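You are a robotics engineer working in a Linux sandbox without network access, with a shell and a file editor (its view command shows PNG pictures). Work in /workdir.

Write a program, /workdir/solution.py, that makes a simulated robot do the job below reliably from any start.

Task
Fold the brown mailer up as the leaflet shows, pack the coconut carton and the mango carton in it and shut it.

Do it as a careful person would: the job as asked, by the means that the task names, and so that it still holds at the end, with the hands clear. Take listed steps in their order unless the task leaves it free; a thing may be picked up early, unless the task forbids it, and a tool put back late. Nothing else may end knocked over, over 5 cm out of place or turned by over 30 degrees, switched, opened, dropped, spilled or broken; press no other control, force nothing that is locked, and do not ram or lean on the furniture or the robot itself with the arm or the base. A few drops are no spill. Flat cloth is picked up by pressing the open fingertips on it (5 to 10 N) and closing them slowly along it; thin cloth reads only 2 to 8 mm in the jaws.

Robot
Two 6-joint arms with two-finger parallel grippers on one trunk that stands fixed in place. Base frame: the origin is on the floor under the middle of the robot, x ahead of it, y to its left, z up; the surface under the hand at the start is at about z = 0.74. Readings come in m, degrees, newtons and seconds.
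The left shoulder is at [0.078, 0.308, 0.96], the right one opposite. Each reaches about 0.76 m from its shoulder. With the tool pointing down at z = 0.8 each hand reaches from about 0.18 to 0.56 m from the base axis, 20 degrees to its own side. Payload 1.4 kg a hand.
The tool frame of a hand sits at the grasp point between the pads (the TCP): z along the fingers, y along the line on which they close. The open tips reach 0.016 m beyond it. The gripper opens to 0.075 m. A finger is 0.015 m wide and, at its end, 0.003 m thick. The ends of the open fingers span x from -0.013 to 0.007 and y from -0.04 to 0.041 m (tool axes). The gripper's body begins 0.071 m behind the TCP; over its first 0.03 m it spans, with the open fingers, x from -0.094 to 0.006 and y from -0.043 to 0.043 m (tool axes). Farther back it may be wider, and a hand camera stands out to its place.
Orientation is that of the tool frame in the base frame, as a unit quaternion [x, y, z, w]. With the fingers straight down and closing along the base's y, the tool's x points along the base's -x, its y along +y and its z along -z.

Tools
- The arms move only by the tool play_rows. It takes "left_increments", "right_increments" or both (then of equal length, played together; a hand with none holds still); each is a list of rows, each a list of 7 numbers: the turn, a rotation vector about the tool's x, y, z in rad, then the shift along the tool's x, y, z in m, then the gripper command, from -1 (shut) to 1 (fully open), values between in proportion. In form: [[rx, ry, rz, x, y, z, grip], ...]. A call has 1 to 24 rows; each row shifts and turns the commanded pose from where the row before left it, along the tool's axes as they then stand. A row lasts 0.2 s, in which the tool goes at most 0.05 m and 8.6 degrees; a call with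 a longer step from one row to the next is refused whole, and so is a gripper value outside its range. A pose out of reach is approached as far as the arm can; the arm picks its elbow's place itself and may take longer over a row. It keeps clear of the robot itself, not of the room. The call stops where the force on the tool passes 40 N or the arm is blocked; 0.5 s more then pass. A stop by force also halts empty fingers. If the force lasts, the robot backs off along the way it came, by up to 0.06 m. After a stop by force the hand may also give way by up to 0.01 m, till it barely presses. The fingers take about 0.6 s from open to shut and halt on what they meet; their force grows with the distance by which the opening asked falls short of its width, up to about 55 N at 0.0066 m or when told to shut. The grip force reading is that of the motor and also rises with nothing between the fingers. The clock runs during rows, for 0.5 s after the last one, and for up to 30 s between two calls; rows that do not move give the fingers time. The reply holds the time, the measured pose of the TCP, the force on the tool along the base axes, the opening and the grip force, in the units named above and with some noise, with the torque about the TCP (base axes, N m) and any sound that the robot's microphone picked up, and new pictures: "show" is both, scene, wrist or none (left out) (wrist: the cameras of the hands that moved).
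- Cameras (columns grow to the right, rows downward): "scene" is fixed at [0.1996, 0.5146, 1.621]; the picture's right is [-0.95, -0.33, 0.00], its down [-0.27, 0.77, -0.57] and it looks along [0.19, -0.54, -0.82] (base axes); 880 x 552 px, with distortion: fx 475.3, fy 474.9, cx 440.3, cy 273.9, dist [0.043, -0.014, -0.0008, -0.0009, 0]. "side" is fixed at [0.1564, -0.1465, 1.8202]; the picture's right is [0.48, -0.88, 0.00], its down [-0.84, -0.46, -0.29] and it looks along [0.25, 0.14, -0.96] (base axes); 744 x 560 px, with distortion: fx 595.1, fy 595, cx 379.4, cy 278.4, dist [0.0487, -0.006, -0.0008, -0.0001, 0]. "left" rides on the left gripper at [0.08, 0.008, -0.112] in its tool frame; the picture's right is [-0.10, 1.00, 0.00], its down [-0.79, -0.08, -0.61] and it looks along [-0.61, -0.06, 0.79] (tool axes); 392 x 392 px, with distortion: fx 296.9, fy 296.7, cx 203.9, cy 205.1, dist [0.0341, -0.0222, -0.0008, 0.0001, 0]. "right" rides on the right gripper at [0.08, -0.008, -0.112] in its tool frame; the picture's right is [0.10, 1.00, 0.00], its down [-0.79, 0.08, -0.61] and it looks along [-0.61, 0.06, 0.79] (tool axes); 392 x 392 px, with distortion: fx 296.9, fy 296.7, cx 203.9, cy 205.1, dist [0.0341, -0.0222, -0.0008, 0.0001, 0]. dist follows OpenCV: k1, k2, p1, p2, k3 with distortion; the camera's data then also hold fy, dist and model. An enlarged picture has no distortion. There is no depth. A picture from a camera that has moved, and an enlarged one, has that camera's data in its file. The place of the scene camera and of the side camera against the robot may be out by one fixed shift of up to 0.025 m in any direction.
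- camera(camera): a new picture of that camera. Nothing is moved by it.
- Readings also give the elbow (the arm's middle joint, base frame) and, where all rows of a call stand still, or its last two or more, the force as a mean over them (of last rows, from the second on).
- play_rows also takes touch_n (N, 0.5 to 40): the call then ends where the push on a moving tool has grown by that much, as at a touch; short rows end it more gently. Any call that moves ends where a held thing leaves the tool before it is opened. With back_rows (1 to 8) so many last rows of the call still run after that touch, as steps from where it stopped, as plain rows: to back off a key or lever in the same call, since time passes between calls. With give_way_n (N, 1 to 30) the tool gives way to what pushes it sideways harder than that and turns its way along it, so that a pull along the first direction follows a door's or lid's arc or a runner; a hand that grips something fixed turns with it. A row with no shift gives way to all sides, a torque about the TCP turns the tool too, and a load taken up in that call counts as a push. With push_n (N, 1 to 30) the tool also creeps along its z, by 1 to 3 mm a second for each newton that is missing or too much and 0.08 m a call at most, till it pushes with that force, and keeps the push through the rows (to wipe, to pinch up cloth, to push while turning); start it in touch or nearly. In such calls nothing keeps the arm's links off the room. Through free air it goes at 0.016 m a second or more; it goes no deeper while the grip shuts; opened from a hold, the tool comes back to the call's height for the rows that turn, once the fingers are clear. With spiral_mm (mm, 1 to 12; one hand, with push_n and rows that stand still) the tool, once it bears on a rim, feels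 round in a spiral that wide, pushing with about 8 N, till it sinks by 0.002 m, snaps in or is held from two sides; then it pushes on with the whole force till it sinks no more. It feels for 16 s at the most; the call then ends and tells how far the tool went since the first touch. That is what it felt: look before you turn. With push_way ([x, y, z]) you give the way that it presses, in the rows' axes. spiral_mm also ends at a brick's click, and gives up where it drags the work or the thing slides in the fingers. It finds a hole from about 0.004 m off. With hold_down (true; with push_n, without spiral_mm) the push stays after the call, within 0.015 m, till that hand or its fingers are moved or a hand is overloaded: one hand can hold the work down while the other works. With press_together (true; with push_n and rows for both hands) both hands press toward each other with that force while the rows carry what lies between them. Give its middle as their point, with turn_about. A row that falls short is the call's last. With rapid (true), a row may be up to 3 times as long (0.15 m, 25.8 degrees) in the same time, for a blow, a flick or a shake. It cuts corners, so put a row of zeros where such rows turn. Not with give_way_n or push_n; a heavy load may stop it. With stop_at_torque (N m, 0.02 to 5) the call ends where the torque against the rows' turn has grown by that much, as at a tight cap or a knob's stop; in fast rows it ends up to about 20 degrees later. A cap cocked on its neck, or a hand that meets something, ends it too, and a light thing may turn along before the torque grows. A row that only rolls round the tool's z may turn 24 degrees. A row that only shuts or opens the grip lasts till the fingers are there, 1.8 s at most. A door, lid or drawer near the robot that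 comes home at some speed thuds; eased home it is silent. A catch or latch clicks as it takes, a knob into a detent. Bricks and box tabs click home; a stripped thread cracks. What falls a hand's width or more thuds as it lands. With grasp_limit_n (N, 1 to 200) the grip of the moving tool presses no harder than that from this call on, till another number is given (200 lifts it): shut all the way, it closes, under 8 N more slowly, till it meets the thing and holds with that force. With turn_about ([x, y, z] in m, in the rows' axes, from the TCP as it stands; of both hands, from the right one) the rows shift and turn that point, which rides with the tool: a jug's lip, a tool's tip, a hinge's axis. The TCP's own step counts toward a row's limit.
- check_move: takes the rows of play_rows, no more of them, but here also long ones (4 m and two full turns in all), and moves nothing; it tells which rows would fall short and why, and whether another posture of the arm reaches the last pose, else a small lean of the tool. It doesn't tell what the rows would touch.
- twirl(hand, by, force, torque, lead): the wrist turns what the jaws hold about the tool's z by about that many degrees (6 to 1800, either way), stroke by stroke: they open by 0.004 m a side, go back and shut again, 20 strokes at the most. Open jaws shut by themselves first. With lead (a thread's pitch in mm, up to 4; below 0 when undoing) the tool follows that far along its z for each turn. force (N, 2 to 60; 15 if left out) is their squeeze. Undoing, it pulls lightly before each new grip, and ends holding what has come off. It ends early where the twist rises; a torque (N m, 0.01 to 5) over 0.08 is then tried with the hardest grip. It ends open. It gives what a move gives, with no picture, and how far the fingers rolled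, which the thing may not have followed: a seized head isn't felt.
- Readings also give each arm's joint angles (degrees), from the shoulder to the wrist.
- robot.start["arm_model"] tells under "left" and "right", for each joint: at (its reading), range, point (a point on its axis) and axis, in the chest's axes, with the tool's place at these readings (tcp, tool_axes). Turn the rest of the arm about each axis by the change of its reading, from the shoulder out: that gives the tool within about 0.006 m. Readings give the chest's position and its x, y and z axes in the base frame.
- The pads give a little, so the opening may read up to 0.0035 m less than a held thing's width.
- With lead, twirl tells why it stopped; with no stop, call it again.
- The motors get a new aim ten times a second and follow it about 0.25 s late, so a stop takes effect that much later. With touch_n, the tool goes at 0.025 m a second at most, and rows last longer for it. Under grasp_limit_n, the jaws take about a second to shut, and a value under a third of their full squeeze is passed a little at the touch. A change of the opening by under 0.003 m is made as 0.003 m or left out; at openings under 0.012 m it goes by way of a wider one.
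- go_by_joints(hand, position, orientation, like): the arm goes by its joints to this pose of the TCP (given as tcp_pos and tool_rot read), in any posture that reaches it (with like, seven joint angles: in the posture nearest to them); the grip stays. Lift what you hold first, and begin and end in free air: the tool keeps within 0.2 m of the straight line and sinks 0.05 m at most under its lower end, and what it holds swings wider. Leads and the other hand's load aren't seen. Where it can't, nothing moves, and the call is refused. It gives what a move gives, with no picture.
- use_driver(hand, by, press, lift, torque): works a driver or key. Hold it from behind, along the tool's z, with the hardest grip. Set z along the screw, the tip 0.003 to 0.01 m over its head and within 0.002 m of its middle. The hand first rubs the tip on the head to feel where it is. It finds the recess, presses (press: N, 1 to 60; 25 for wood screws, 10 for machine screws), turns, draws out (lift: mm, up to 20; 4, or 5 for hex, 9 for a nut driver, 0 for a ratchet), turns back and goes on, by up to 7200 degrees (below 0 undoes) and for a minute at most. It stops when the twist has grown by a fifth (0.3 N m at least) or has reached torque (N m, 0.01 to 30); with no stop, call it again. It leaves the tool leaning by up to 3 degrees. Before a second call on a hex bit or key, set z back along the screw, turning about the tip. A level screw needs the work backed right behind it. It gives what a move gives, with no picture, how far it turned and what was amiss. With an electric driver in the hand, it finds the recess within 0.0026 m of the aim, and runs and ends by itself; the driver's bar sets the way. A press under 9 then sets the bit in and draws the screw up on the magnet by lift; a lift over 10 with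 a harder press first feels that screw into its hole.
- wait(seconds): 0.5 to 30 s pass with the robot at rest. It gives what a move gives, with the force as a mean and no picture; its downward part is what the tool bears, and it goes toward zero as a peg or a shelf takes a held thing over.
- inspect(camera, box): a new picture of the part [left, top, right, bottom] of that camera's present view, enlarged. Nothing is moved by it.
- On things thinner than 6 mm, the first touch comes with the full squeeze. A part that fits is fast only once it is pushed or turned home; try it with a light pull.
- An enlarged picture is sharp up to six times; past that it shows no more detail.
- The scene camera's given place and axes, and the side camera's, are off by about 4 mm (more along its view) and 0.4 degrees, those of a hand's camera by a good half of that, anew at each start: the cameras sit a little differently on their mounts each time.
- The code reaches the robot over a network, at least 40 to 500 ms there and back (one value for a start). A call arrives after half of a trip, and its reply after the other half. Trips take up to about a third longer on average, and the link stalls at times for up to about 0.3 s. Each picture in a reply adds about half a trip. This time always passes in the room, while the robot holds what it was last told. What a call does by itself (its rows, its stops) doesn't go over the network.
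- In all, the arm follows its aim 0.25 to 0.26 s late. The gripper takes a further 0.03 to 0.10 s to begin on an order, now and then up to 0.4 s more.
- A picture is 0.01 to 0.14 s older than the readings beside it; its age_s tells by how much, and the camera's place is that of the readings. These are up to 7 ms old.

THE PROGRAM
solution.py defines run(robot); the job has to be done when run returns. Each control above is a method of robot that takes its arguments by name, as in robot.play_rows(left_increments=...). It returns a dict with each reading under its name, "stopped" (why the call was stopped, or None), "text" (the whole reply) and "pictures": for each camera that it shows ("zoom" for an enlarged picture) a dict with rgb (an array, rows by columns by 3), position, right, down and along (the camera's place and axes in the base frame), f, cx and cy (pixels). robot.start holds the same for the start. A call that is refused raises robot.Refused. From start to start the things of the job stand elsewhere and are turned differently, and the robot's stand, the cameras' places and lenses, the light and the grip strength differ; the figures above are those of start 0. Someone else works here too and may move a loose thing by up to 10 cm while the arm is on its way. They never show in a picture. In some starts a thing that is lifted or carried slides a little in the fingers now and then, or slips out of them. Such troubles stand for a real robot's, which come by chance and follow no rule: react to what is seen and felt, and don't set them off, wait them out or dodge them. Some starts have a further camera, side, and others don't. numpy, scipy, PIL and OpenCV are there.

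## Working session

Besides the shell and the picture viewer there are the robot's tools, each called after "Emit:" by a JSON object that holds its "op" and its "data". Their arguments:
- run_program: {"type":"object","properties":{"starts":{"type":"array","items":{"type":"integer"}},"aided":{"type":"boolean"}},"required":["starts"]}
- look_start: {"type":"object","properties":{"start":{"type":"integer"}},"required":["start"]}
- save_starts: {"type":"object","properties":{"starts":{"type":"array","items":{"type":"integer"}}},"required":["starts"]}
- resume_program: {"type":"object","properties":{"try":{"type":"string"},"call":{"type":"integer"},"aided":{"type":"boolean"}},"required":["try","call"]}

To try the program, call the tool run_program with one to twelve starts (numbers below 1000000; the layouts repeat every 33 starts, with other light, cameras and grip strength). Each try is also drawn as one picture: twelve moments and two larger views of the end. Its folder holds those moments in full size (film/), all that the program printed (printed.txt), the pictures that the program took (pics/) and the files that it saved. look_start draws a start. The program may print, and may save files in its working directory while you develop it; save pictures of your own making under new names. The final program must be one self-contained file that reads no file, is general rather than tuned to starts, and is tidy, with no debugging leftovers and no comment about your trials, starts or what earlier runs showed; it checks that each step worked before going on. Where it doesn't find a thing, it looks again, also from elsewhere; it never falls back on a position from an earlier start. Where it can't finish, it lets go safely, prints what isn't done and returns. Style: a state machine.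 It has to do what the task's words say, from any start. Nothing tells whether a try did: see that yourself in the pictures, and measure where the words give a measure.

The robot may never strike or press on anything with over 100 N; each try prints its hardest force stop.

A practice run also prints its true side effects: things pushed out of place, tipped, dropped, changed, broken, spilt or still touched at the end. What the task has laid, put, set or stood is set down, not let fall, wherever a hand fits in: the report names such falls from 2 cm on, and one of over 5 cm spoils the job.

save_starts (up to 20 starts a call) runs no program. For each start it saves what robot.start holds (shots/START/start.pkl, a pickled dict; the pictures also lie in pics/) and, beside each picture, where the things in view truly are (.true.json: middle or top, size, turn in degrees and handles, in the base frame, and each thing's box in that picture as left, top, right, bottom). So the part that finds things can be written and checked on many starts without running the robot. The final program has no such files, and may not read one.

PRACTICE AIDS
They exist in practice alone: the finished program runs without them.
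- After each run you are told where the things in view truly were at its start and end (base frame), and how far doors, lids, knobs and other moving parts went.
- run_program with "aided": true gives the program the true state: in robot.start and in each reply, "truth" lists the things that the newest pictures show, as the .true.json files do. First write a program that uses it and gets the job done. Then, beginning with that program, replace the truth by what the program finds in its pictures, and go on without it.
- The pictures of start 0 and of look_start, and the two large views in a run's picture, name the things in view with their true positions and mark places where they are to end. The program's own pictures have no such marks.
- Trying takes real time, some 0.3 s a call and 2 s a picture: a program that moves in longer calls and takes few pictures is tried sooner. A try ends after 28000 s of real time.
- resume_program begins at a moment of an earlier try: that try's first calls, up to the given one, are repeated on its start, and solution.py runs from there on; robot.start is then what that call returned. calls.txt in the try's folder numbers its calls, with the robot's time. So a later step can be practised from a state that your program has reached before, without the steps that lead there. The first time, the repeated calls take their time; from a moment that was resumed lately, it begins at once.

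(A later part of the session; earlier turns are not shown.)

Emit:
{"op": "run_program", "data": {"starts": [550718,405274,732438,889504,759586,726862,189389,398881,732455,796302,143766,256047]}}

```text
start 550718: the program ran to its end; ended at 1319 s after 673 calls; force stops 0; side effects: none; picture: runs/102_start550718/film.png
truly, at the start (base frame, m): brown mailer middle [0.429, 0.065, 0.741], turned -57.0 degrees; coconut carton middle [0.427, 0.411, 0.75], turned 165.0 degrees; brown mailer inside top [0.433, 0.067, 0.743], turned -57.0 degrees; mango carton middle [0.641, -0.186, 0.75], turned 29.0 degrees; brown mailer left wall top middle [0.342, 0.198, 0.741], turned to 0.0 degrees (shut 90.0, open 0.0); brown mailer left outer wall middle [0.361, 0.169, 0.741], turned to -0.0 degrees (shut 90.0, open 0.0); brown mailer left inner wall middle [0.323, 0.227, 0.741], turned to 0.0 degrees (shut 90.0, open 0.0); brown mailer left back ear middle [0.439, 0.208, 0.741], turned to 0.0 degrees (shut 90.0, open 0.0); brown mailer left front ear middle [0.294, 0.113, 0.741], turned to -0.0 degrees (shut 90.0, open 0.0); brown mailer back wall middle [0.503, 0.113, 0.741], turned to -0.0 degrees (shut 90.0, open 0.0); brown mailer front wall middle [0.356, 0.017, 0.741], turned to 0.0 degrees (shut 90.0, open 0.0); brown mailer left lid wing middle [0.518, 0.249, 0.741], turned to 0.0 degrees (shut 90.0, open 0.0); brown mailer lid middle [0.575, 0.161, 0.741], turned to -0.0 degrees (shut 90.0, open 0.0); brown mailer right outer wall middle [0.498, -0.04, 0.741], turned to -0.0 degrees (shut 90.0, open 0.0); brown mailer right back ear middle [0.565, 0.016, 0.741], turned to 0.0 degrees (shut 90.0, open 0.0); brown mailer right front ear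 middle [0.42, -0.079, 0.741], turned to -0.0 degrees (shut 90.0, open 0.0)
truly, at the end (base frame, m): brown mailer middle [0.389, -0.001, 0.741], turned -87.0 degrees; coconut carton middle [0.384, 0.007, 0.753], turned 92.0 degrees; brown mailer inside top [0.393, 0.0, 0.743], turned -87.0 degrees; mango carton middle [0.383, 0.001, 0.774], turned 95.0 degrees
truly, parts that move: brown mailer left wall top turns from 90 (shut) to 0 (open) degrees: 0 at the start, -0.1 to 96.4 on the way, 91.2 at the end; brown mailer left outer wall turns from 90 (shut) to 0 (open) degrees: -0 at the start, -0 to 90.5 on the way, 89.6 at the end; brown mailer left inner wall turns from 90 (shut) to 0 (open) degrees: 0 at the start, 0 to 101.1 on the way, 88.1 at the end; brown mailer left back ear turns from 90 (shut) to 0 (open) degrees: 0 at the start, 0 to 151.4 on the way, 89.5 at the end; brown mailer left front ear turns from 90 (shut) to 0 (open) degrees: -0 at the start, -42.8 to 156.1 on the way, 89.5 at the end; brown mailer back wall turns from 90 (shut) to 0 (open) degrees: -0 at the start, -0 to 91.2 on the way, 91.1 at the end; brown mailer front wall turns from 90 (shut) to 0 (open) degrees: 0 at the start, 0 to 150.5 on the way, 89.3 at the end; brown mailer left lid wing turns from 90 (shut) to 0 (open) degrees: 0 at the start, 0 to 159.4 on the way, 94.2 at the end

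start 405274: the program ran to its end; ended at 1611 s after 725 calls; force stops 0; side effects: none; picture: runs/102_start405274/film.png
truly, at the start (base frame, m): brown mailer middle [0.445, 0.012, 0.741], turned 143.0 degrees; coconut carton middle [0.406, 0.289, 0.75], turned 102.0 degrees; brown mailer inside top [0.443, 0.009, 0.743], turned 143.0 degrees; mango carton middle [0.489, -0.342, 0.75], turned -140.0 degrees; brown mailer right wall top middle [0.318, 0.109, 0.741], turned to -0.0 degrees (shut 90.0, open 0.0); brown mailer right inner wall middle [0.291, 0.129, 0.741], turned to -0.0 degrees (shut 90.0, open 0.0); brown mailer right outer wall middle [0.346, 0.088, 0.741], turned to -0.0 degrees (shut 90.0, open 0.0); brown mailer right lid wing middle [0.256, -0.064, 0.741], turned to 0.0 degrees (shut 90.0, open 0.0); brown mailer right front ear middle [0.406, 0.151, 0.741], turned to -0.0 degrees (shut 90.0, open 0.0); brown mailer lid middle [0.34, -0.127, 0.741], turned to -0.0 degrees (shut 90.0, open 0.0); brown mailer tuck flap middle [0.29, -0.193, 0.741], turned to -0.0 degrees (shut 90.0, open 0.0); brown mailer right back ear middle [0.302, 0.013, 0.741], turned to 0.0 degrees (shut 90.0, open 0.0); brown mailer back wall middle [0.392, -0.058, 0.741], turned to -0.0 degrees (shut 90.0, open 0.0); brown mailer front wall middle [0.498, 0.082, 0.741], turned to 0.0 degrees (shut 90.0, open 0.0); brown mailer left lid wing middle [0.424, -0.19, 0.741], turned to 0.0 degrees (shut 90.0, open 0.0); brown mailer left back ear middle [0.485, -0.126, 0.741], turned to 0.0 degrees (shut 90.0, open 0.0)
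truly, at the end (base frame, m): brown mailer middle [0.398, 0.006, 0.741], turned -90.0 degrees; coconut carton middle [0.39, 0.007, 0.753], turned 87.0 degrees; brown mailer inside top [0.402, 0.006, 0.743], turned -90.0 degrees; mango carton middle [0.394, 0.005, 0.774], turned -88.0 degrees
truly, parts that move: brown mailer right wall top turns from 90 (shut) to 0 (open) degrees: -0 at the start, -0.1 to 98.6 on the way, 88.4 at the end; brown mailer right inner wall turns from 90 (shut) to 0 (open) degrees: -0 at the start, -0 to 110.1 on the way, 91 at the end; brown mailer right outer wall turns from 90 (shut) to 0 (open) degrees: -0 at the start, -0 to 90.4 on the way, 89.6 at the end; brown mailer right lid wing turns from 90 (shut) to 0 (open) degrees: 0 at the start, 0 to 157.3 on the way, 93 at the end; brown mailer right front ear turns from 90 (shut) to 0 (open) degrees: -0 at the start, -42.3 to 151.3 on the way, 89.5 at the end; brown mailer lid turns from 90 (shut) to 0 (open) degrees: -0 at the start, -20.2 to 90.2 on the way, 90.1 at the end; brown mailer tuck flap turns from 90 (shut) to 0 (open) degrees: -0 at the start, -0.7 to 120.6 on the way, 89.5 at the end; brown mailer right back ear turns from 90 (shut) to 0 (open) degrees: 0 at the start, 0 to 151.5 on the way, 89.5 at the end

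start 732438: the program ran to its end; ended at 1495 s after 668 calls; force stops 0; side effects: coconut carton was let fall 4 cm into its place; picture: runs/102_start732438/film.png
truly, at the start (base frame, m): brown mailer middle [0.466, -0.097, 0.741], turned -122.0 degrees; coconut carton middle [0.612, 0.204, 0.75], turned -109.0 degrees; brown mailer inside top [0.469, -0.099, 0.743], turned -122.0 degrees; mango carton middle [0.536, -0.446, 0.75], turned -73.0 degrees; brown mailer right inner wall middle [0.363, -0.262, 0.741], turned to 0.0 degrees (shut 90.0, open 0.0); brown mailer right wall top middle [0.382, -0.233, 0.741], turned to 0.0 degrees (shut 90.0, open 0.0); brown mailer right outer wall middle [0.4, -0.204, 0.741], turned to -0.0 degrees (shut 90.0, open 0.0)
truly, at the end (base frame, m): brown mailer middle [0.383, 0.004, 0.741], turned -88.0 degrees; coconut carton middle [0.37, 0.131, 0.786], turned -89.0 degrees; brown mailer inside top [0.387, 0.004, 0.743], turned -88.0 degrees; mango carton middle [0.536, -0.446, 0.75], turned -73.0 degrees
truly, parts that move: brown mailer right inner wall turns from 90 (shut) to 0 (open) degrees: 0 at the start, 0 to 109.5 on the way, 89.1 at the end; brown mailer right wall top turns from 90 (shut) to 0 (open) degrees: 0 at the start, -0.1 to 98.5 on the way, 90.2 at the end; brown mailer right outer wall turns from 90 (shut) to 0 (open) degrees: -0 at the start, -0 to 90.4 on the way, 89.6 at the end; brown mailer left front ear turns from 90 (shut) to 0 (open) degrees: -0 at the start, -44.7 to 155.3 on the way, 89.5 at the end; brown mailer left inner wall turns from 90 (shut) to 0 (open) degrees: 0 at the start, 0 to 107.6 on the way, 89.2 at the end; brown mailer left wall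 top turns from 90 (shut) to 0 (open) degrees: 0 at the start, -0.1 to 98 on the way, 90.1 at the end; brown mailer left outer wall turns from 90 (shut) to 0 (open) degrees: -0 at the start, -0 to 90.5 on the way, 89.6 at the end; brown mailer front wall turns from 90 (shut) to 0 (open) degrees: 0 at the start, 0 to 151 on the way, 89.7 at the end
pack the coconut carton: the coconut carton isn't in the hand
pack the coconut carton: the coconut carton isn't to be seen
pack the coconut carton: the coconut carton isn't to be seen
pack the coconut carton: the coconut carton isn't to be seen
pack the coconut carton: the coconut carton isn't to be seen
Not done: pack the coconut carton, pack the mango carton, fold the left wing, fold the right wing, fold the tuck flap, lower the lid, press the lid home, step back

start 889504: the program ran to its end; ended at 2036 s after 896 calls; force stops 2, the hardest at 59 N; side effects: none; picture: runs/102_start889504/film.png
truly, at the start (base frame, m): brown mailer middle [0.429, -0.141, 0.741], turned -90.0 degrees; coconut carton middle [0.544, 0.231, 0.75], turned -156.0 degrees; brown mailer inside top [0.433, -0.141, 0.743], turned -90.0 degrees; mango carton middle [0.567, -0.379, 0.75], turned -150.0 degrees; brown mailer right inner wall middle [0.43, -0.336, 0.741], turned to 0.0 degrees (shut 90.0, open 0.0); brown mailer right wall top middle [0.43, -0.301, 0.741], turned to 0.0 degrees (shut 90.0, open 0.0); brown mailer right front ear middle [0.343, -0.256, 0.741], turned to -0.0 degrees (shut 90.0, open 0.0); brown mailer right outer wall middle [0.43, -0.266, 0.741], turned to -0.0 degrees (shut 90.0, open 0.0)
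truly, at the end (base frame, m): brown mailer middle [0.465, -0.028, 0.742], turned -48.0 degrees; coconut carton middle [0.455, 0.376, 0.75], turned -180.0 degrees; brown mailer inside top [0.468, -0.025, 0.743], turned -48.0 degrees; mango carton middle [0.463, -0.434, 0.75], turned 180.0 degrees
truly, parts that move: brown mailer right inner wall turns from 90 (shut) to 0 (open) degrees: 0 at the start, -11.4 to 29.3 on the way, 2.1 at the end; brown mailer right wall top turns from 90 (shut) to 0 (open) degrees: 0 at the start, -0.1 to 99.2 on the way, 57.9 at the end; brown mailer right front ear turns from 90 (shut) to 0 (open) degrees: -0 at the start, -58.8 to 152 on the way, 88.7 at the end; brown mailer right outer wall turns from 90 (shut) to 0 (open) degrees: -0 at the start, -0 to 91.1 on the way, 40.6 at the end; brown mailer left inner wall turns from 90 (shut) to 0 (open) degrees: 0 at the start, 0 to 0.1 on the way, 0.1 at the end; brown mailer left wall top turns from 90 (shut) to 0 (open) degrees: 0 at the start, -0.1 to 0 on the way, -0 at the end; brown mailer left outer wall turns from 90 (shut) to 0 (open) degrees: -0 at the start, -0.1 to 9 on the way, -0 at the end; brown mailer left back ear turns from 90 (shut) to 0 (open) degrees: 0 at the start, 0 to 150.9 on the way, 78.2 at the end
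roll in the right side: stopped in row 2 (right hand): the force on the tool passed its limit at 43 N 
square the back wall: the back wall won't stand upright
roll in the right side: the tabs won't go into their slots
roll in the right side: the tabs won't go into their slots
roll in the right side: the mailer isn't to be seen where it was
square the back wall: stopped in row 7 (left hand): the force on the tool passed its limit at 59 N 
Not done: square the back wall, roll in the right side, bend the left side, roll in the left side, pack the coconut carton, pack the mango carton, fold the left wing, fold the right wing, fold the tuck flap, lower the lid, press the lid home, step back

start 759586: the program ran to its end; ended at 1511 s after 740 calls; force stops 0; side effects: none; picture: runs/102_start759586/film.png
truly, at the start (base frame, m): brown mailer middle [0.442, -0.074, 0.741], turned 70.0 degrees; coconut carton middle [0.413, 0.221, 0.75], turned 62.0 degrees; brown mailer inside top [0.438, -0.073, 0.743], turned 70.0 degrees; mango carton middle [0.452, -0.395, 0.75], turned 154.0 degrees; brown mailer right lid wing middle [0.313, 0.084, 0.741], turned to 0.0 degrees (shut 90.0, open 0.0); brown mailer right back ear middle [0.399, 0.063, 0.741], turned to 0.0 degrees (shut 90.0, open 0.0); brown mailer lid middle [0.278, -0.015, 0.741], turned to -0.0 degrees (shut 90.0, open 0.0); brown mailer tuck flap middle [0.2, 0.013, 0.741], turned to -0.0 degrees (shut 90.0, open 0.0); brown mailer back wall middle [0.359, -0.044, 0.741], turned to -0.0 degrees (shut 90.0, open 0.0); brown mailer right outer wall middle [0.484, 0.043, 0.741], turned to -0.0 degrees (shut 90.0, open 0.0); brown mailer right wall top middle [0.496, 0.076, 0.741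], turned to 0.0 degrees (shut 90.0, open 0.0); brown mailer right inner wall middle [0.508, 0.108, 0.741], turned to 0.0 degrees (shut 90.0, open 0.0); brown mailer left lid wing middle [0.242, -0.114, 0.741], turned to 0.0 degrees (shut 90.0, open 0.0); brown mailer left back ear middle [0.322, -0.153, 0.741], turned to 0.0 degrees (shut 90.0, open 0.0); brown mailer right front ear middle [0.562, 0.004, 0.741], turned to -0.0 degrees (shut 90.0, open 0.0); brown mailer front wall middle [0.525, -0.104, 0.741], turned to 0.0 degrees (shut 90.0, open 0.0)
truly, at the end (base frame, m): brown mailer middle [0.412, 0.001, 0.741], turned -86.0 degrees; coconut carton middle [0.405, 0.003, 0.753], turned -89.0 degrees; brown mailer inside top [0.416, 0.001, 0.743], turned -86.0 degrees; mango carton middle [0.404, 0.005, 0.774], turned -84.0 degrees
truly, parts that move: brown mailer right lid wing turns from 90 (shut) to 0 (open) degrees: 0 at the start, 0 to 157.6 on the way, 93.1 at the end; brown mailer right back ear turns from 90 (shut) to 0 (open) degrees: 0 at the start, 0 to 148.6 on the way, 89.5 at the end; brown mailer lid turns from 90 (shut) to 0 (open) degrees: -0 at the start, -21.2 to 89.9 on the way, 89.8 at the end; brown mailer tuck flap turns from 90 (shut) to 0 (open) degrees: -0 at the start, -0.4 to 121.8 on the way, 89.8 at the end; brown mailer back wall turns from 90 (shut) to 0 (open) degrees: -0 at the start, -0 to 91.2 on the way, 91 at the end; brown mailer right outer wall turns from 90 (shut) to 0 (open) degrees: -0 at the start, -0 to 90.4 on the way, 89.6 at the end; brown mailer right wall top turns from 90 (shut) to 0 (open) degrees: 0 at the start, -0.1 to 97.8 on the way, 86.4 at the end; brown mailer right inner wall turns from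 90 (shut) to 0 (open) degrees: 0 at the start, 0 to 110.6 on the way, 92.9 at the end

start 726862: the program ran to its end; ended at 1452 s after 725 calls; force stops 1, the hardest at 40 N; side effects: none; picture: runs/102_start726862/film.png
truly, at the start (base frame, m): brown mailer middle [0.372, -0.056, 0.741], turned -99.0 degrees; coconut carton middle [0.434, 0.34, 0.75], turned 78.0 degrees; brown mailer inside top [0.376, -0.057, 0.743], turned -99.0 degrees; mango carton middle [0.527, -0.287, 0.75], turned -40.0 degrees; brown mailer left front ear middle [0.304, 0.071, 0.741], turned to -0.0 degrees (shut 90.0, open 0.0); brown mailer left inner wall middle [0.402, 0.136, 0.741], turned to 0.0 degrees (shut 90.0, open 0.0); brown mailer left wall top middle [0.397, 0.102, 0.741], turned to 0.0 degrees (shut 90.0, open 0.0); brown mailer left outer wall middle [0.392, 0.067, 0.741], turned to -0.0 degrees (shut 90.0, open 0.0); brown mailer front wall middle [0.285, -0.042, 0.741], turned to 0.0 degrees (shut 90.0, open 0.0); brown mailer left back ear middle [0.476, 0.044, 0.741], turned to 0.0 degrees (shut 90.0, open 0.0); brown mailer back wall middle [0.459, -0.07, 0.741], turned to -0.0 degrees (shut 90.0, open 0.0); brown mailer left lid wing middle [0.561, 0.021, 0.741], turned to 0.0 degrees (shut 90.0, open 0.0); brown mailer right front ear middle [0.269, -0.156, 0.741], turned to -0.0 degrees (shut 90.0, open 0.0); brown mailer right inner wall middle [0.342, -0.248, 0.741], turned to 0.0 degrees (shut 90.0, open 0.0); brown mailer right outer wall middle [0.353, -0.18, 0.741], turned to -0.0 degrees (shut 90.0, open 0.0); brown mailer lid middle [0.545, -0.083, 0.741], turned to -0.0 degrees (shut 90.0, open 0.0)
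truly, at the end (base frame, m): brown mailer middle [0.391, -0.002, 0.741], turned -89.0 degrees; coconut carton middle [0.385, 0.0, 0.753], turned -92.0 degrees; brown mailer inside top [0.395, -0.002, 0.743], turned -89.0 degrees; mango carton middle [0.388, 0.003, 0.774], turned 93.0 degrees
truly, parts that move: brown mailer left front ear turns from 90 (shut) to 0 (open) degrees: -0 at the start, -52.4 to 154.9 on the way, 89.5 at the end; brown mailer left inner wall turns from 90 (shut) to 0 (open) degrees: 0 at the start, 0 to 109.1 on the way, 88.8 at the end; brown mailer left wall top turns from 90 (shut) to 0 (open) degrees: 0 at the start, 0 to 97.9 on the way, 90.6 at the end; brown mailer left outer wall turns from 90 (shut) to 0 (open) degrees: -0 at the start, -0 to 90.7 on the way, 89.6 at the end; brown mailer front wall turns from 90 (shut) to 0 (open) degrees: 0 at the start, 0 to 153.1 on the way, 89.3 at the end; brown mailer left back ear turns from 90 (shut) to 0 (open) degrees: 0 at the start, 0 to 152.7 on the way, 89.5 at the end; brown mailer back wall turns from 90 (shut) to 0 (open) degrees: -0 at the start, -0 to 91.2 on the way, 91.1 at the end; brown mailer left lid wing turns from 90 (shut) to 0 (open) degrees: 0 at the start, 0 to 157.2 on the way, 91.8 at the end
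bend the front wall: stopped in row 8 (left hand): the force on the tool passed its limit at 40 N

start 189389: the program ran to its end; ended at 1644 s after 738 calls; force stops 2, the hardest at 40 N; side effects: none; picture: runs/102_start189389/film.png
truly, at the start (base frame, m): brown mailer middle [0.42, -0.023, 0.741], turned -24.0 degrees; coconut carton middle [0.627, 0.269, 0.75], turned 39.0 degrees; brown mailer inside top [0.422, -0.02, 0.743], turned -24.0 degrees; mango carton middle [0.465, -0.419, 0.75], turned 118.0 degrees; brown mailer left front ear middle [0.28, -0.056, 0.741], turned to -0.0 degrees (shut 90.0, open 0.0); brown mailer front wall middle [0.384, -0.103, 0.741], turned to 0.0 degrees (shut 90.0, open 0.0); brown mailer left outer wall middle [0.306, 0.028, 0.741], turned to -0.0 degrees (shut 90.0, open 0.0); brown mailer left wall top middle [0.274, 0.042, 0.741], turned to -0.0 degrees (shut 90.0, open 0.0); brown mailer right front ear middle [0.49, -0.149, 0.741], turned to -0.0 degrees (shut 90.0, open 0.0); brown mailer left inner wall middle [0.243, 0.056, 0.741], turned to -0.0 degrees (shut 90.0, open 0.0); brown mailer right outer wall middle [0.534, -0.074, 0.741], turned to -0.0 degrees (shut 90.0, open 0.0); brown mailer left back ear middle [0.35, 0.103, 0.741], turned to 0.0 degrees (shut 90.0, open 0.0); brown mailer back wall middle [0.456, 0.057, 0.741], turned to -0.0 degrees (shut 90.0, open 0.0); brown mailer right wall top middle [0.566, -0.088, 0.741], turned to 0.0 degrees (shut 90.0, open 0.0); brown mailer right back ear middle [0.56, 0.009, 0.741], turned to 0.0 degrees (shut 90.0, open 0.0); brown mailer right inner wall middle [0.597, -0.102, 0.741], turned to 0.0 degrees (shut 90.0, open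 0.0)
truly, at the end (base frame, m): brown mailer middle [0.404, 0.002, 0.741], turned -85.0 degrees; coconut carton middle [0.4, 0.008, 0.753], turned -86.0 degrees; brown mailer inside top [0.408, 0.002, 0.743], turned -85.0 degrees; mango carton middle [0.392, -0.001, 0.774], turned -84.0 degrees
truly, parts that move: brown mailer left front ear turns from 90 (shut) to 0 (open) degrees: -0 at the start, -45 to 154 on the way, 89.5 at the end; brown mailer front wall turns from 90 (shut) to 0 (open) degrees: 0 at the start, 0 to 151.1 on the way, 89.3 at the end; brown mailer left outer wall turns from 90 (shut) to 0 (open) degrees: -0 at the start, -0.1 to 90.5 on the way, 89.6 at the end; brown mailer left wall top turns from 90 (shut) to 0 (open) degrees: -0 at the start, -0 to 98 on the way, 89.8 at the end; brown mailer right front ear turns from 90 (shut) to 0 (open) degrees: -0 at the start, -45.1 to 156.1 on the way, 89.5 at the end; brown mailer left inner wall turns from 90 (shut) to 0 (open) degrees: -0 at the start, -0 to 109.3 on the way, 89.6 at the end; brown mailer right outer wall turns from 90 (shut) to 0 (open) degrees: -0 at the start, -0.4 to 90.4 on the way, 89.6 at the end; brown mailer left back ear turns from 90 (shut) to 0 (open) degrees: 0 at the start, 0 to 152 on the way, 89.5 at the end
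bend the front wall: stopped in row 8 (left hand): the force on the tool passed its limit at 40 N 
bend the front wall: stopped in row 6 (left hand): the force on the tool passed its limit at 40 N

start 398881: the program ran to its end; ended at 1727 s after 882 calls; force stops 2, the hardest at 47 N; side effects: none; picture: runs/102_start398881/film.png
truly, at the start (base frame, m): brown mailer middle [0.449, 0.077, 0.741], turned -128.0 degrees; coconut carton middle [0.611, 0.347, 0.75], turned 160.0 degrees; brown mailer inside top [0.452, 0.074, 0.743], turned -128.0 degrees; mango carton middle [0.689, -0.197, 0.75], turned 47.0 degrees; brown mailer left front ear middle [0.453, 0.221, 0.741], turned to -0.0 degrees (shut 90.0, open 0.0); brown mailer right inner wall middle [0.329, -0.076, 0.741], turned to 0.0 degrees (shut 90.0, open 0.0); brown mailer front wall middle [0.38, 0.131, 0.741], turned to 0.0 degrees (shut 90.0, open 0.0)
truly, at the end (base frame, m): brown mailer middle [0.402, 0.004, 0.741], turned -87.0 degrees; coconut carton middle [0.396, 0.007, 0.753], turned 89.0 degrees; brown mailer inside top [0.406, 0.004, 0.743], turned -87.0 degrees; mango carton middle [0.395, 0.008, 0.774], turned 95.0 degrees
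truly, parts that move: brown mailer left front ear turns from 90 (shut) to 0 (open) degrees: -0 at the start, -51.7 to 153.8 on the way, 89.5 at the end; brown mailer right inner wall turns from 90 (shut) to 0 (open) degrees: 0 at the start, 0 to 108.2 on the way, 89.5 at the end; brown mailer front wall turns from 90 (shut) to 0 (open) degrees: 0 at the start, 0 to 152.9 on the way, 89.3 at the end; brown mailer left outer wall turns from 90 (shut) to 0 (open) degrees: -0 at the start, -0 to 90.4 on the way, 89.6 at the end; brown mailer left wall top turns from 90 (shut) to 0 (open) degrees: 0 at the start, -0.1 to 98.7 on the way, 90.5 at the end; brown mailer left inner wall turns from 90 (shut) to 0 (open) degrees: 0 at the start, 0 to 101.9 on the way, 88.9 at the end; brown mailer left back ear turns from 90 (shut) to 0 (open) degrees: 0 at the start, 0 to 149.2 on the way, 89.5 at the end; brown mailer right front ear turns from 90 (shut) to 0 (open) degrees: -0 at the start, -51.7 to 156.9 on the way, 89.5 at the end
lay out the blank: the mango carton isn't under the hand
lay out the blank: the mango carton isn't under the hand
lay out the blank: the mango carton isn't under the hand
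lay out the blank: the mango carton isn't under the hand
lay out the blank: the mango carton isn't under the hand
lay out the blank: the mango carton isn't under the hand
bend the front wall: stopped in row 7 (left hand): the force on the tool passed its limit at 40 N

start 732455: the program ran to its end; ended at 1507 s after 749 calls; force stops 1, the hardest at 40 N; side effects: none; picture: runs/102_start732455/film.png
truly, at the start (base frame, m): brown mailer middle [0.413, 0.069, 0.741], turned -86.0 degrees; coconut carton middle [0.592, 0.334, 0.75], turned -135.0 degrees; brown mailer inside top [0.417, 0.069, 0.743], turned -86.0 degrees; mango carton middle [0.618, -0.177, 0.75], turned -88.0 degrees; brown mailer left inner wall middle [0.4, 0.262, 0.741], turned to 0.0 degrees (shut 90.0, open 0.0); brown mailer right inner wall middle [0.426, -0.125, 0.741], turned to 0.0 degrees (shut 90.0, open 0.0); brown mailer left wall top middle [0.402, 0.228, 0.741], turned to 0.0 degrees (shut 90.0, open 0.0); brown mailer left front ear middle [0.319, 0.177, 0.741], turned to -0.0 degrees (shut 90.0, open 0.0); brown mailer left outer wall middle [0.404, 0.193, 0.741], turned to -0.0 degrees (shut 90.0, open 0.0); brown mailer right wall top middle [0.424, -0.091, 0.741], turned to 0.0 degrees (shut 90.0, open 0.0); brown mailer right front ear middle [0.334, -0.052, 0.741], turned to -0.0 degrees (shut 90.0, open 0.0)
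truly, at the end (base frame, m): brown mailer middle [0.393, 0.0, 0.741], turned -87.0 degrees; coconut carton middle [0.387, 0.004, 0.753], turned -91.0 degrees; brown mailer inside top [0.397, 0.0, 0.743], turned -87.0 degrees; mango carton middle [0.388, 0.003, 0.774], turned 95.0 degrees
truly, parts that move: brown mailer left inner wall turns from 90 (shut) to 0 (open) degrees: 0 at the start, 0 to 109.5 on the way, 89.8 at the end; brown mailer right inner wall turns from 90 (shut) to 0 (open) degrees: 0 at the start, 0 to 102.1 on the way, 88.8 at the end; brown mailer left wall top turns from 90 (shut) to 0 (open) degrees: 0 at the start, 0 to 98 on the way, 89.6 at the end; brown mailer left front ear turns from 90 (shut) to 0 (open) degrees: -0 at the start, -41.8 to 153.6 on the way, 89.5 at the end; brown mailer left outer wall turns from 90 (shut) to 0 (open) degrees: -0 at the start, -0 to 90.5 on the way, 89.6 at the end; brown mailer right wall top turns from 90 (shut) to 0 (open) degrees: 0 at the start, 0 to 98 on the way, 90.5 at the end; brown mailer right front ear turns from 90 (shut) to 0 (open) degrees: -0 at the start, -42.1 to 153.9 on the way, 89.5 at the end; brown mailer left back ear turns from 90 (shut) to 0 (open) degrees: 0 at the start, 0 to 149.6 on the way, 89.5 at the end
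lay out the blank: the coconut carton isn't in the hand
raise the back wall: stopped in row 1 (right hand): the force on the tool passed its limit at 40 N 
raise the back wall: the mailer isn't to be seen where it was
pack the coconut carton: the coconut carton isn't in the hand

start 796302: the program ran to its end; ended at 1423 s after 674 calls; force stops 0; side effects: none; picture: runs/102_start796302/film.png
truly, at the start (base frame, m): brown mailer middle [0.41, 0.107, 0.741], turned -118.0 degrees; coconut carton middle [0.473, 0.44, 0.75], turned -79.0 degrees; brown mailer inside top [0.414, 0.105, 0.743], turned -118.0 degrees; mango carton middle [0.486, -0.258, 0.75], turned -156.0 degrees; brown mailer left front ear middle [0.388, 0.249, 0.741], turned to -0.0 degrees (shut 90.0, open 0.0); brown mailer left inner wall middle [0.501, 0.278, 0.741], turned to 0.0 degrees (shut 90.0, open 0.0); brown mailer left wall top middle [0.485, 0.248, 0.741], turned to 0.0 degrees (shut 90.0, open 0.0); brown mailer front wall middle [0.333, 0.148, 0.741], turned to 0.0 degrees (shut 90.0, open 0.0); brown mailer right inner wall middle [0.319, -0.065, 0.741], turned to 0.0 degrees (shut 90.0, open 0.0); brown mailer left outer wall middle [0.469, 0.217, 0.741], turned to -0.0 degrees (shut 90.0, open 0.0)
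truly, at the end (base frame, m): brown mailer middle [0.401, -0.003, 0.741], turned -89.0 degrees; coconut carton middle [0.394, -0.004, 0.753], turned 88.0 degrees; brown mailer inside top [0.405, -0.003, 0.743], turned -89.0 degrees; mango carton middle [0.395, -0.005, 0.774], turned -87.0 degrees
truly, parts that move: brown mailer left front ear turns from 90 (shut) to 0 (open) degrees: -0 at the start, -44.3 to 153 on the way, 89.5 at the end; brown mailer left inner wall turns from 90 (shut) to 0 (open) degrees: 0 at the start, 0 to 109.6 on the way, 89 at the end; brown mailer left wall top turns from 90 (shut) to 0 (open) degrees: 0 at the start, -0.1 to 98.3 on the way, 90.3 at the end; brown mailer front wall turns from 90 (shut) to 0 (open) degrees: 0 at the start, 0 to 150.9 on the way, 89.3 at the end; brown mailer right inner wall turns from 90 (shut) to 0 (open) degrees: 0 at the start, 0 to 109.8 on the way, 92.7 at the end; brown mailer left outer wall turns from 90 (shut) to 0 (open) degrees: -0 at the start, -0 to 90.4 on the way, 89.6 at the end; brown mailer left back ear turns from 90 (shut) to 0 (open) degrees: 0 at the start, 0 to 147.3 on the way, 89.5 at the end; brown mailer back wall turns from 90 (shut) to 0 (open) degrees: -0 at the start, -0 to 91.2 on the way, 91 at the end

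start 143766: the program ran to its end; ended at 1598 s after 718 calls; force stops 0; side effects: none; picture: runs/102_start143766/film.png
truly, at the start (base frame, m): brown mailer middle [0.315, -0.005, 0.741], turned -61.0 degrees; coconut carton middle [0.444, 0.351, 0.75], turned -17.0 degrees; brown mailer inside top [0.318, -0.003, 0.743], turned -61.0 degrees; mango carton middle [0.33, -0.445, 0.75], turned -62.0 degrees; brown mailer left back ear middle [0.336, 0.137, 0.741], turned to 0.0 degrees (shut 90.0, open 0.0); brown mailer left outer wall middle [0.255, 0.104, 0.741], turned to -0.0 degrees (shut 90.0, open 0.0); brown mailer left wall top middle [0.238, 0.135, 0.741], turned to 0.0 degrees (shut 90.0, open 0.0); brown mailer back wall middle [0.392, 0.037, 0.741], turned to -0.0 degrees (shut 90.0, open 0.0); brown mailer left inner wall middle [0.222, 0.165, 0.741], turned to 0.0 degrees (shut 90.0, open 0.0); brown mailer left lid wing middle [0.418, 0.171, 0.741], turned to 0.0 degrees (shut 90.0, open 0.0); brown mailer left front ear middle [0.184, 0.054, 0.741], turned to -0.0 degrees (shut 90.0, open 0.0); brown mailer right front ear middle [0.294, -0.148, 0.741], turned to -0.0 degrees (shut 90.0, open 0.0); brown mailer lid middle [0.468, 0.078, 0.741], turned to -0.0 degrees (shut 90.0, open 0.0); brown mailer front wall middle [0.238, -0.047, 0.741], turned to 0.0 degrees (shut 90.0, open 0.0); brown mailer right outer wall middle [0.374, -0.115, 0.741], turned to -0.0 degrees (shut 90.0, open 0.0); brown mailer right wall top middle [0.391, -0.146, 0.741], turned to 0.0 degrees (shut 90.0, open 0.0)
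truly, at the end (base frame, m): brown mailer middle [0.377, 0.011, 0.741], turned -85.0 degrees; coconut carton middle [0.372, 0.013, 0.753], turned -85.0 degrees; brown mailer inside top [0.381, 0.011, 0.743], turned -85.0 degrees; mango carton middle [0.372, 0.015, 0.774], turned 97.0 degrees
truly, parts that move: brown mailer left back ear turns from 90 (shut) to 0 (open) degrees: 0 at the start, 0 to 154.1 on the way, 89.5 at the end; brown mailer left outer wall turns from 90 (shut) to 0 (open) degrees: -0 at the start, -0 to 90.5 on the way, 89.6 at the end; brown mailer left wall top turns from 90 (shut) to 0 (open) degrees: 0 at the start, -0.1 to 98.3 on the way, 89.5 at the end; brown mailer back wall turns from 90 (shut) to 0 (open) degrees: -0 at the start, -0 to 91.2 on the way, 91 at the end; brown mailer left inner wall turns from 90 (shut) to 0 (open) degrees: 0 at the start, 0 to 109.8 on the way, 89.8 at the end; brown mailer left lid wing turns from 90 (shut) to 0 (open) degrees: 0 at the start, 0 to 158 on the way, 89.4 at the end; brown mailer left front ear turns from 90 (shut) to 0 (open) degrees: -0 at the start, -46.6 to 157.5 on the way, 89.5 at the end; brown mailer right front ear turns from 90 (shut) to 0 (open) degrees: -0 at the start, -46.7 to 150.9 on the way, 89.5 at the end

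start 256047: the program ran to its end; ended at 1427 s after 674 calls; force stops 0; side effects: none; picture: runs/102_start256047/film.png
truly, at the start (base frame, m): brown mailer middle [0.341, -0.045, 0.741], turned -112.0 degrees; coconut carton middle [0.597, 0.165, 0.75], turned 138.0 degrees; brown mailer inside top [0.345, -0.047, 0.743], turned -112.0 degrees; mango carton middle [0.528, -0.393, 0.75], turned 57.0 degrees; brown mailer left inner wall middle [0.414, 0.135, 0.741], turned to 0.0 degrees (shut 90.0, open 0.0); brown mailer left front ear middle [0.304, 0.094, 0.741], turned to -0.0 degrees (shut 90.0, open 0.0); brown mailer left wall top middle [0.401, 0.103, 0.741], turned to 0.0 degrees (shut 90.0, open 0.0); brown mailer right inner wall middle [0.269, -0.225, 0.741], turned to 0.0 degrees (shut 90.0, open 0.0); brown mailer left outer wall middle [0.388, 0.071, 0.741], turned to -0.0 degrees (shut 90.0, open 0.0); brown mailer right wall top middle [0.282, -0.193, 0.741], turned to 0.0 degrees (shut 90.0, open 0.0)
truly, at the end (base frame, m): brown mailer middle [0.402, -0.007, 0.741], turned -90.0 degrees; coconut carton middle [0.395, -0.008, 0.753], turned 86.0 degrees; brown mailer inside top [0.406, -0.008, 0.743], turned -90.0 degrees; mango carton middle [0.395, -0.006, 0.774], turned 93.0 degrees
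truly, parts that move: brown mailer left inner wall turns from 90 (shut) to 0 (open) degrees: 0 at the start, 0 to 109.9 on the way, 89 at the end; brown mailer left front ear turns from 90 (shut) to 0 (open) degrees: -0 at the start, -44.3 to 154.5 on the way, 89.5 at the end; brown mailer left wall top turns from 90 (shut) to 0 (open) degrees: 0 at the start, -0.1 to 98.2 on the way, 90.4 at the end; brown mailer right inner wall turns from 90 (shut) to 0 (open) degrees: 0 at the start, 0 to 102.4 on the way, 88.9 at the end; brown mailer left outer wall turns from 90 (shut) to 0 (open) degrees: -0 at the start, -0 to 90.5 on the way, 89.6 at the end; brown mailer right wall top turns from 90 (shut) to 0 (open) degrees: 0 at the start, -0.1 to 97.9 on the way, 90.4 at the end; brown mailer left back ear turns from 90 (shut) to 0 (open) degrees: 0 at the start, 0 to 150.7 on the way, 89.5 at the end; brown mailer left lid wing turns from 90 (shut) to 0 (open) degrees: 0 at the start, 0 to 157.3 on the way, 89 at the end
pack the mango carton: the mango carton isn't in the hand
```

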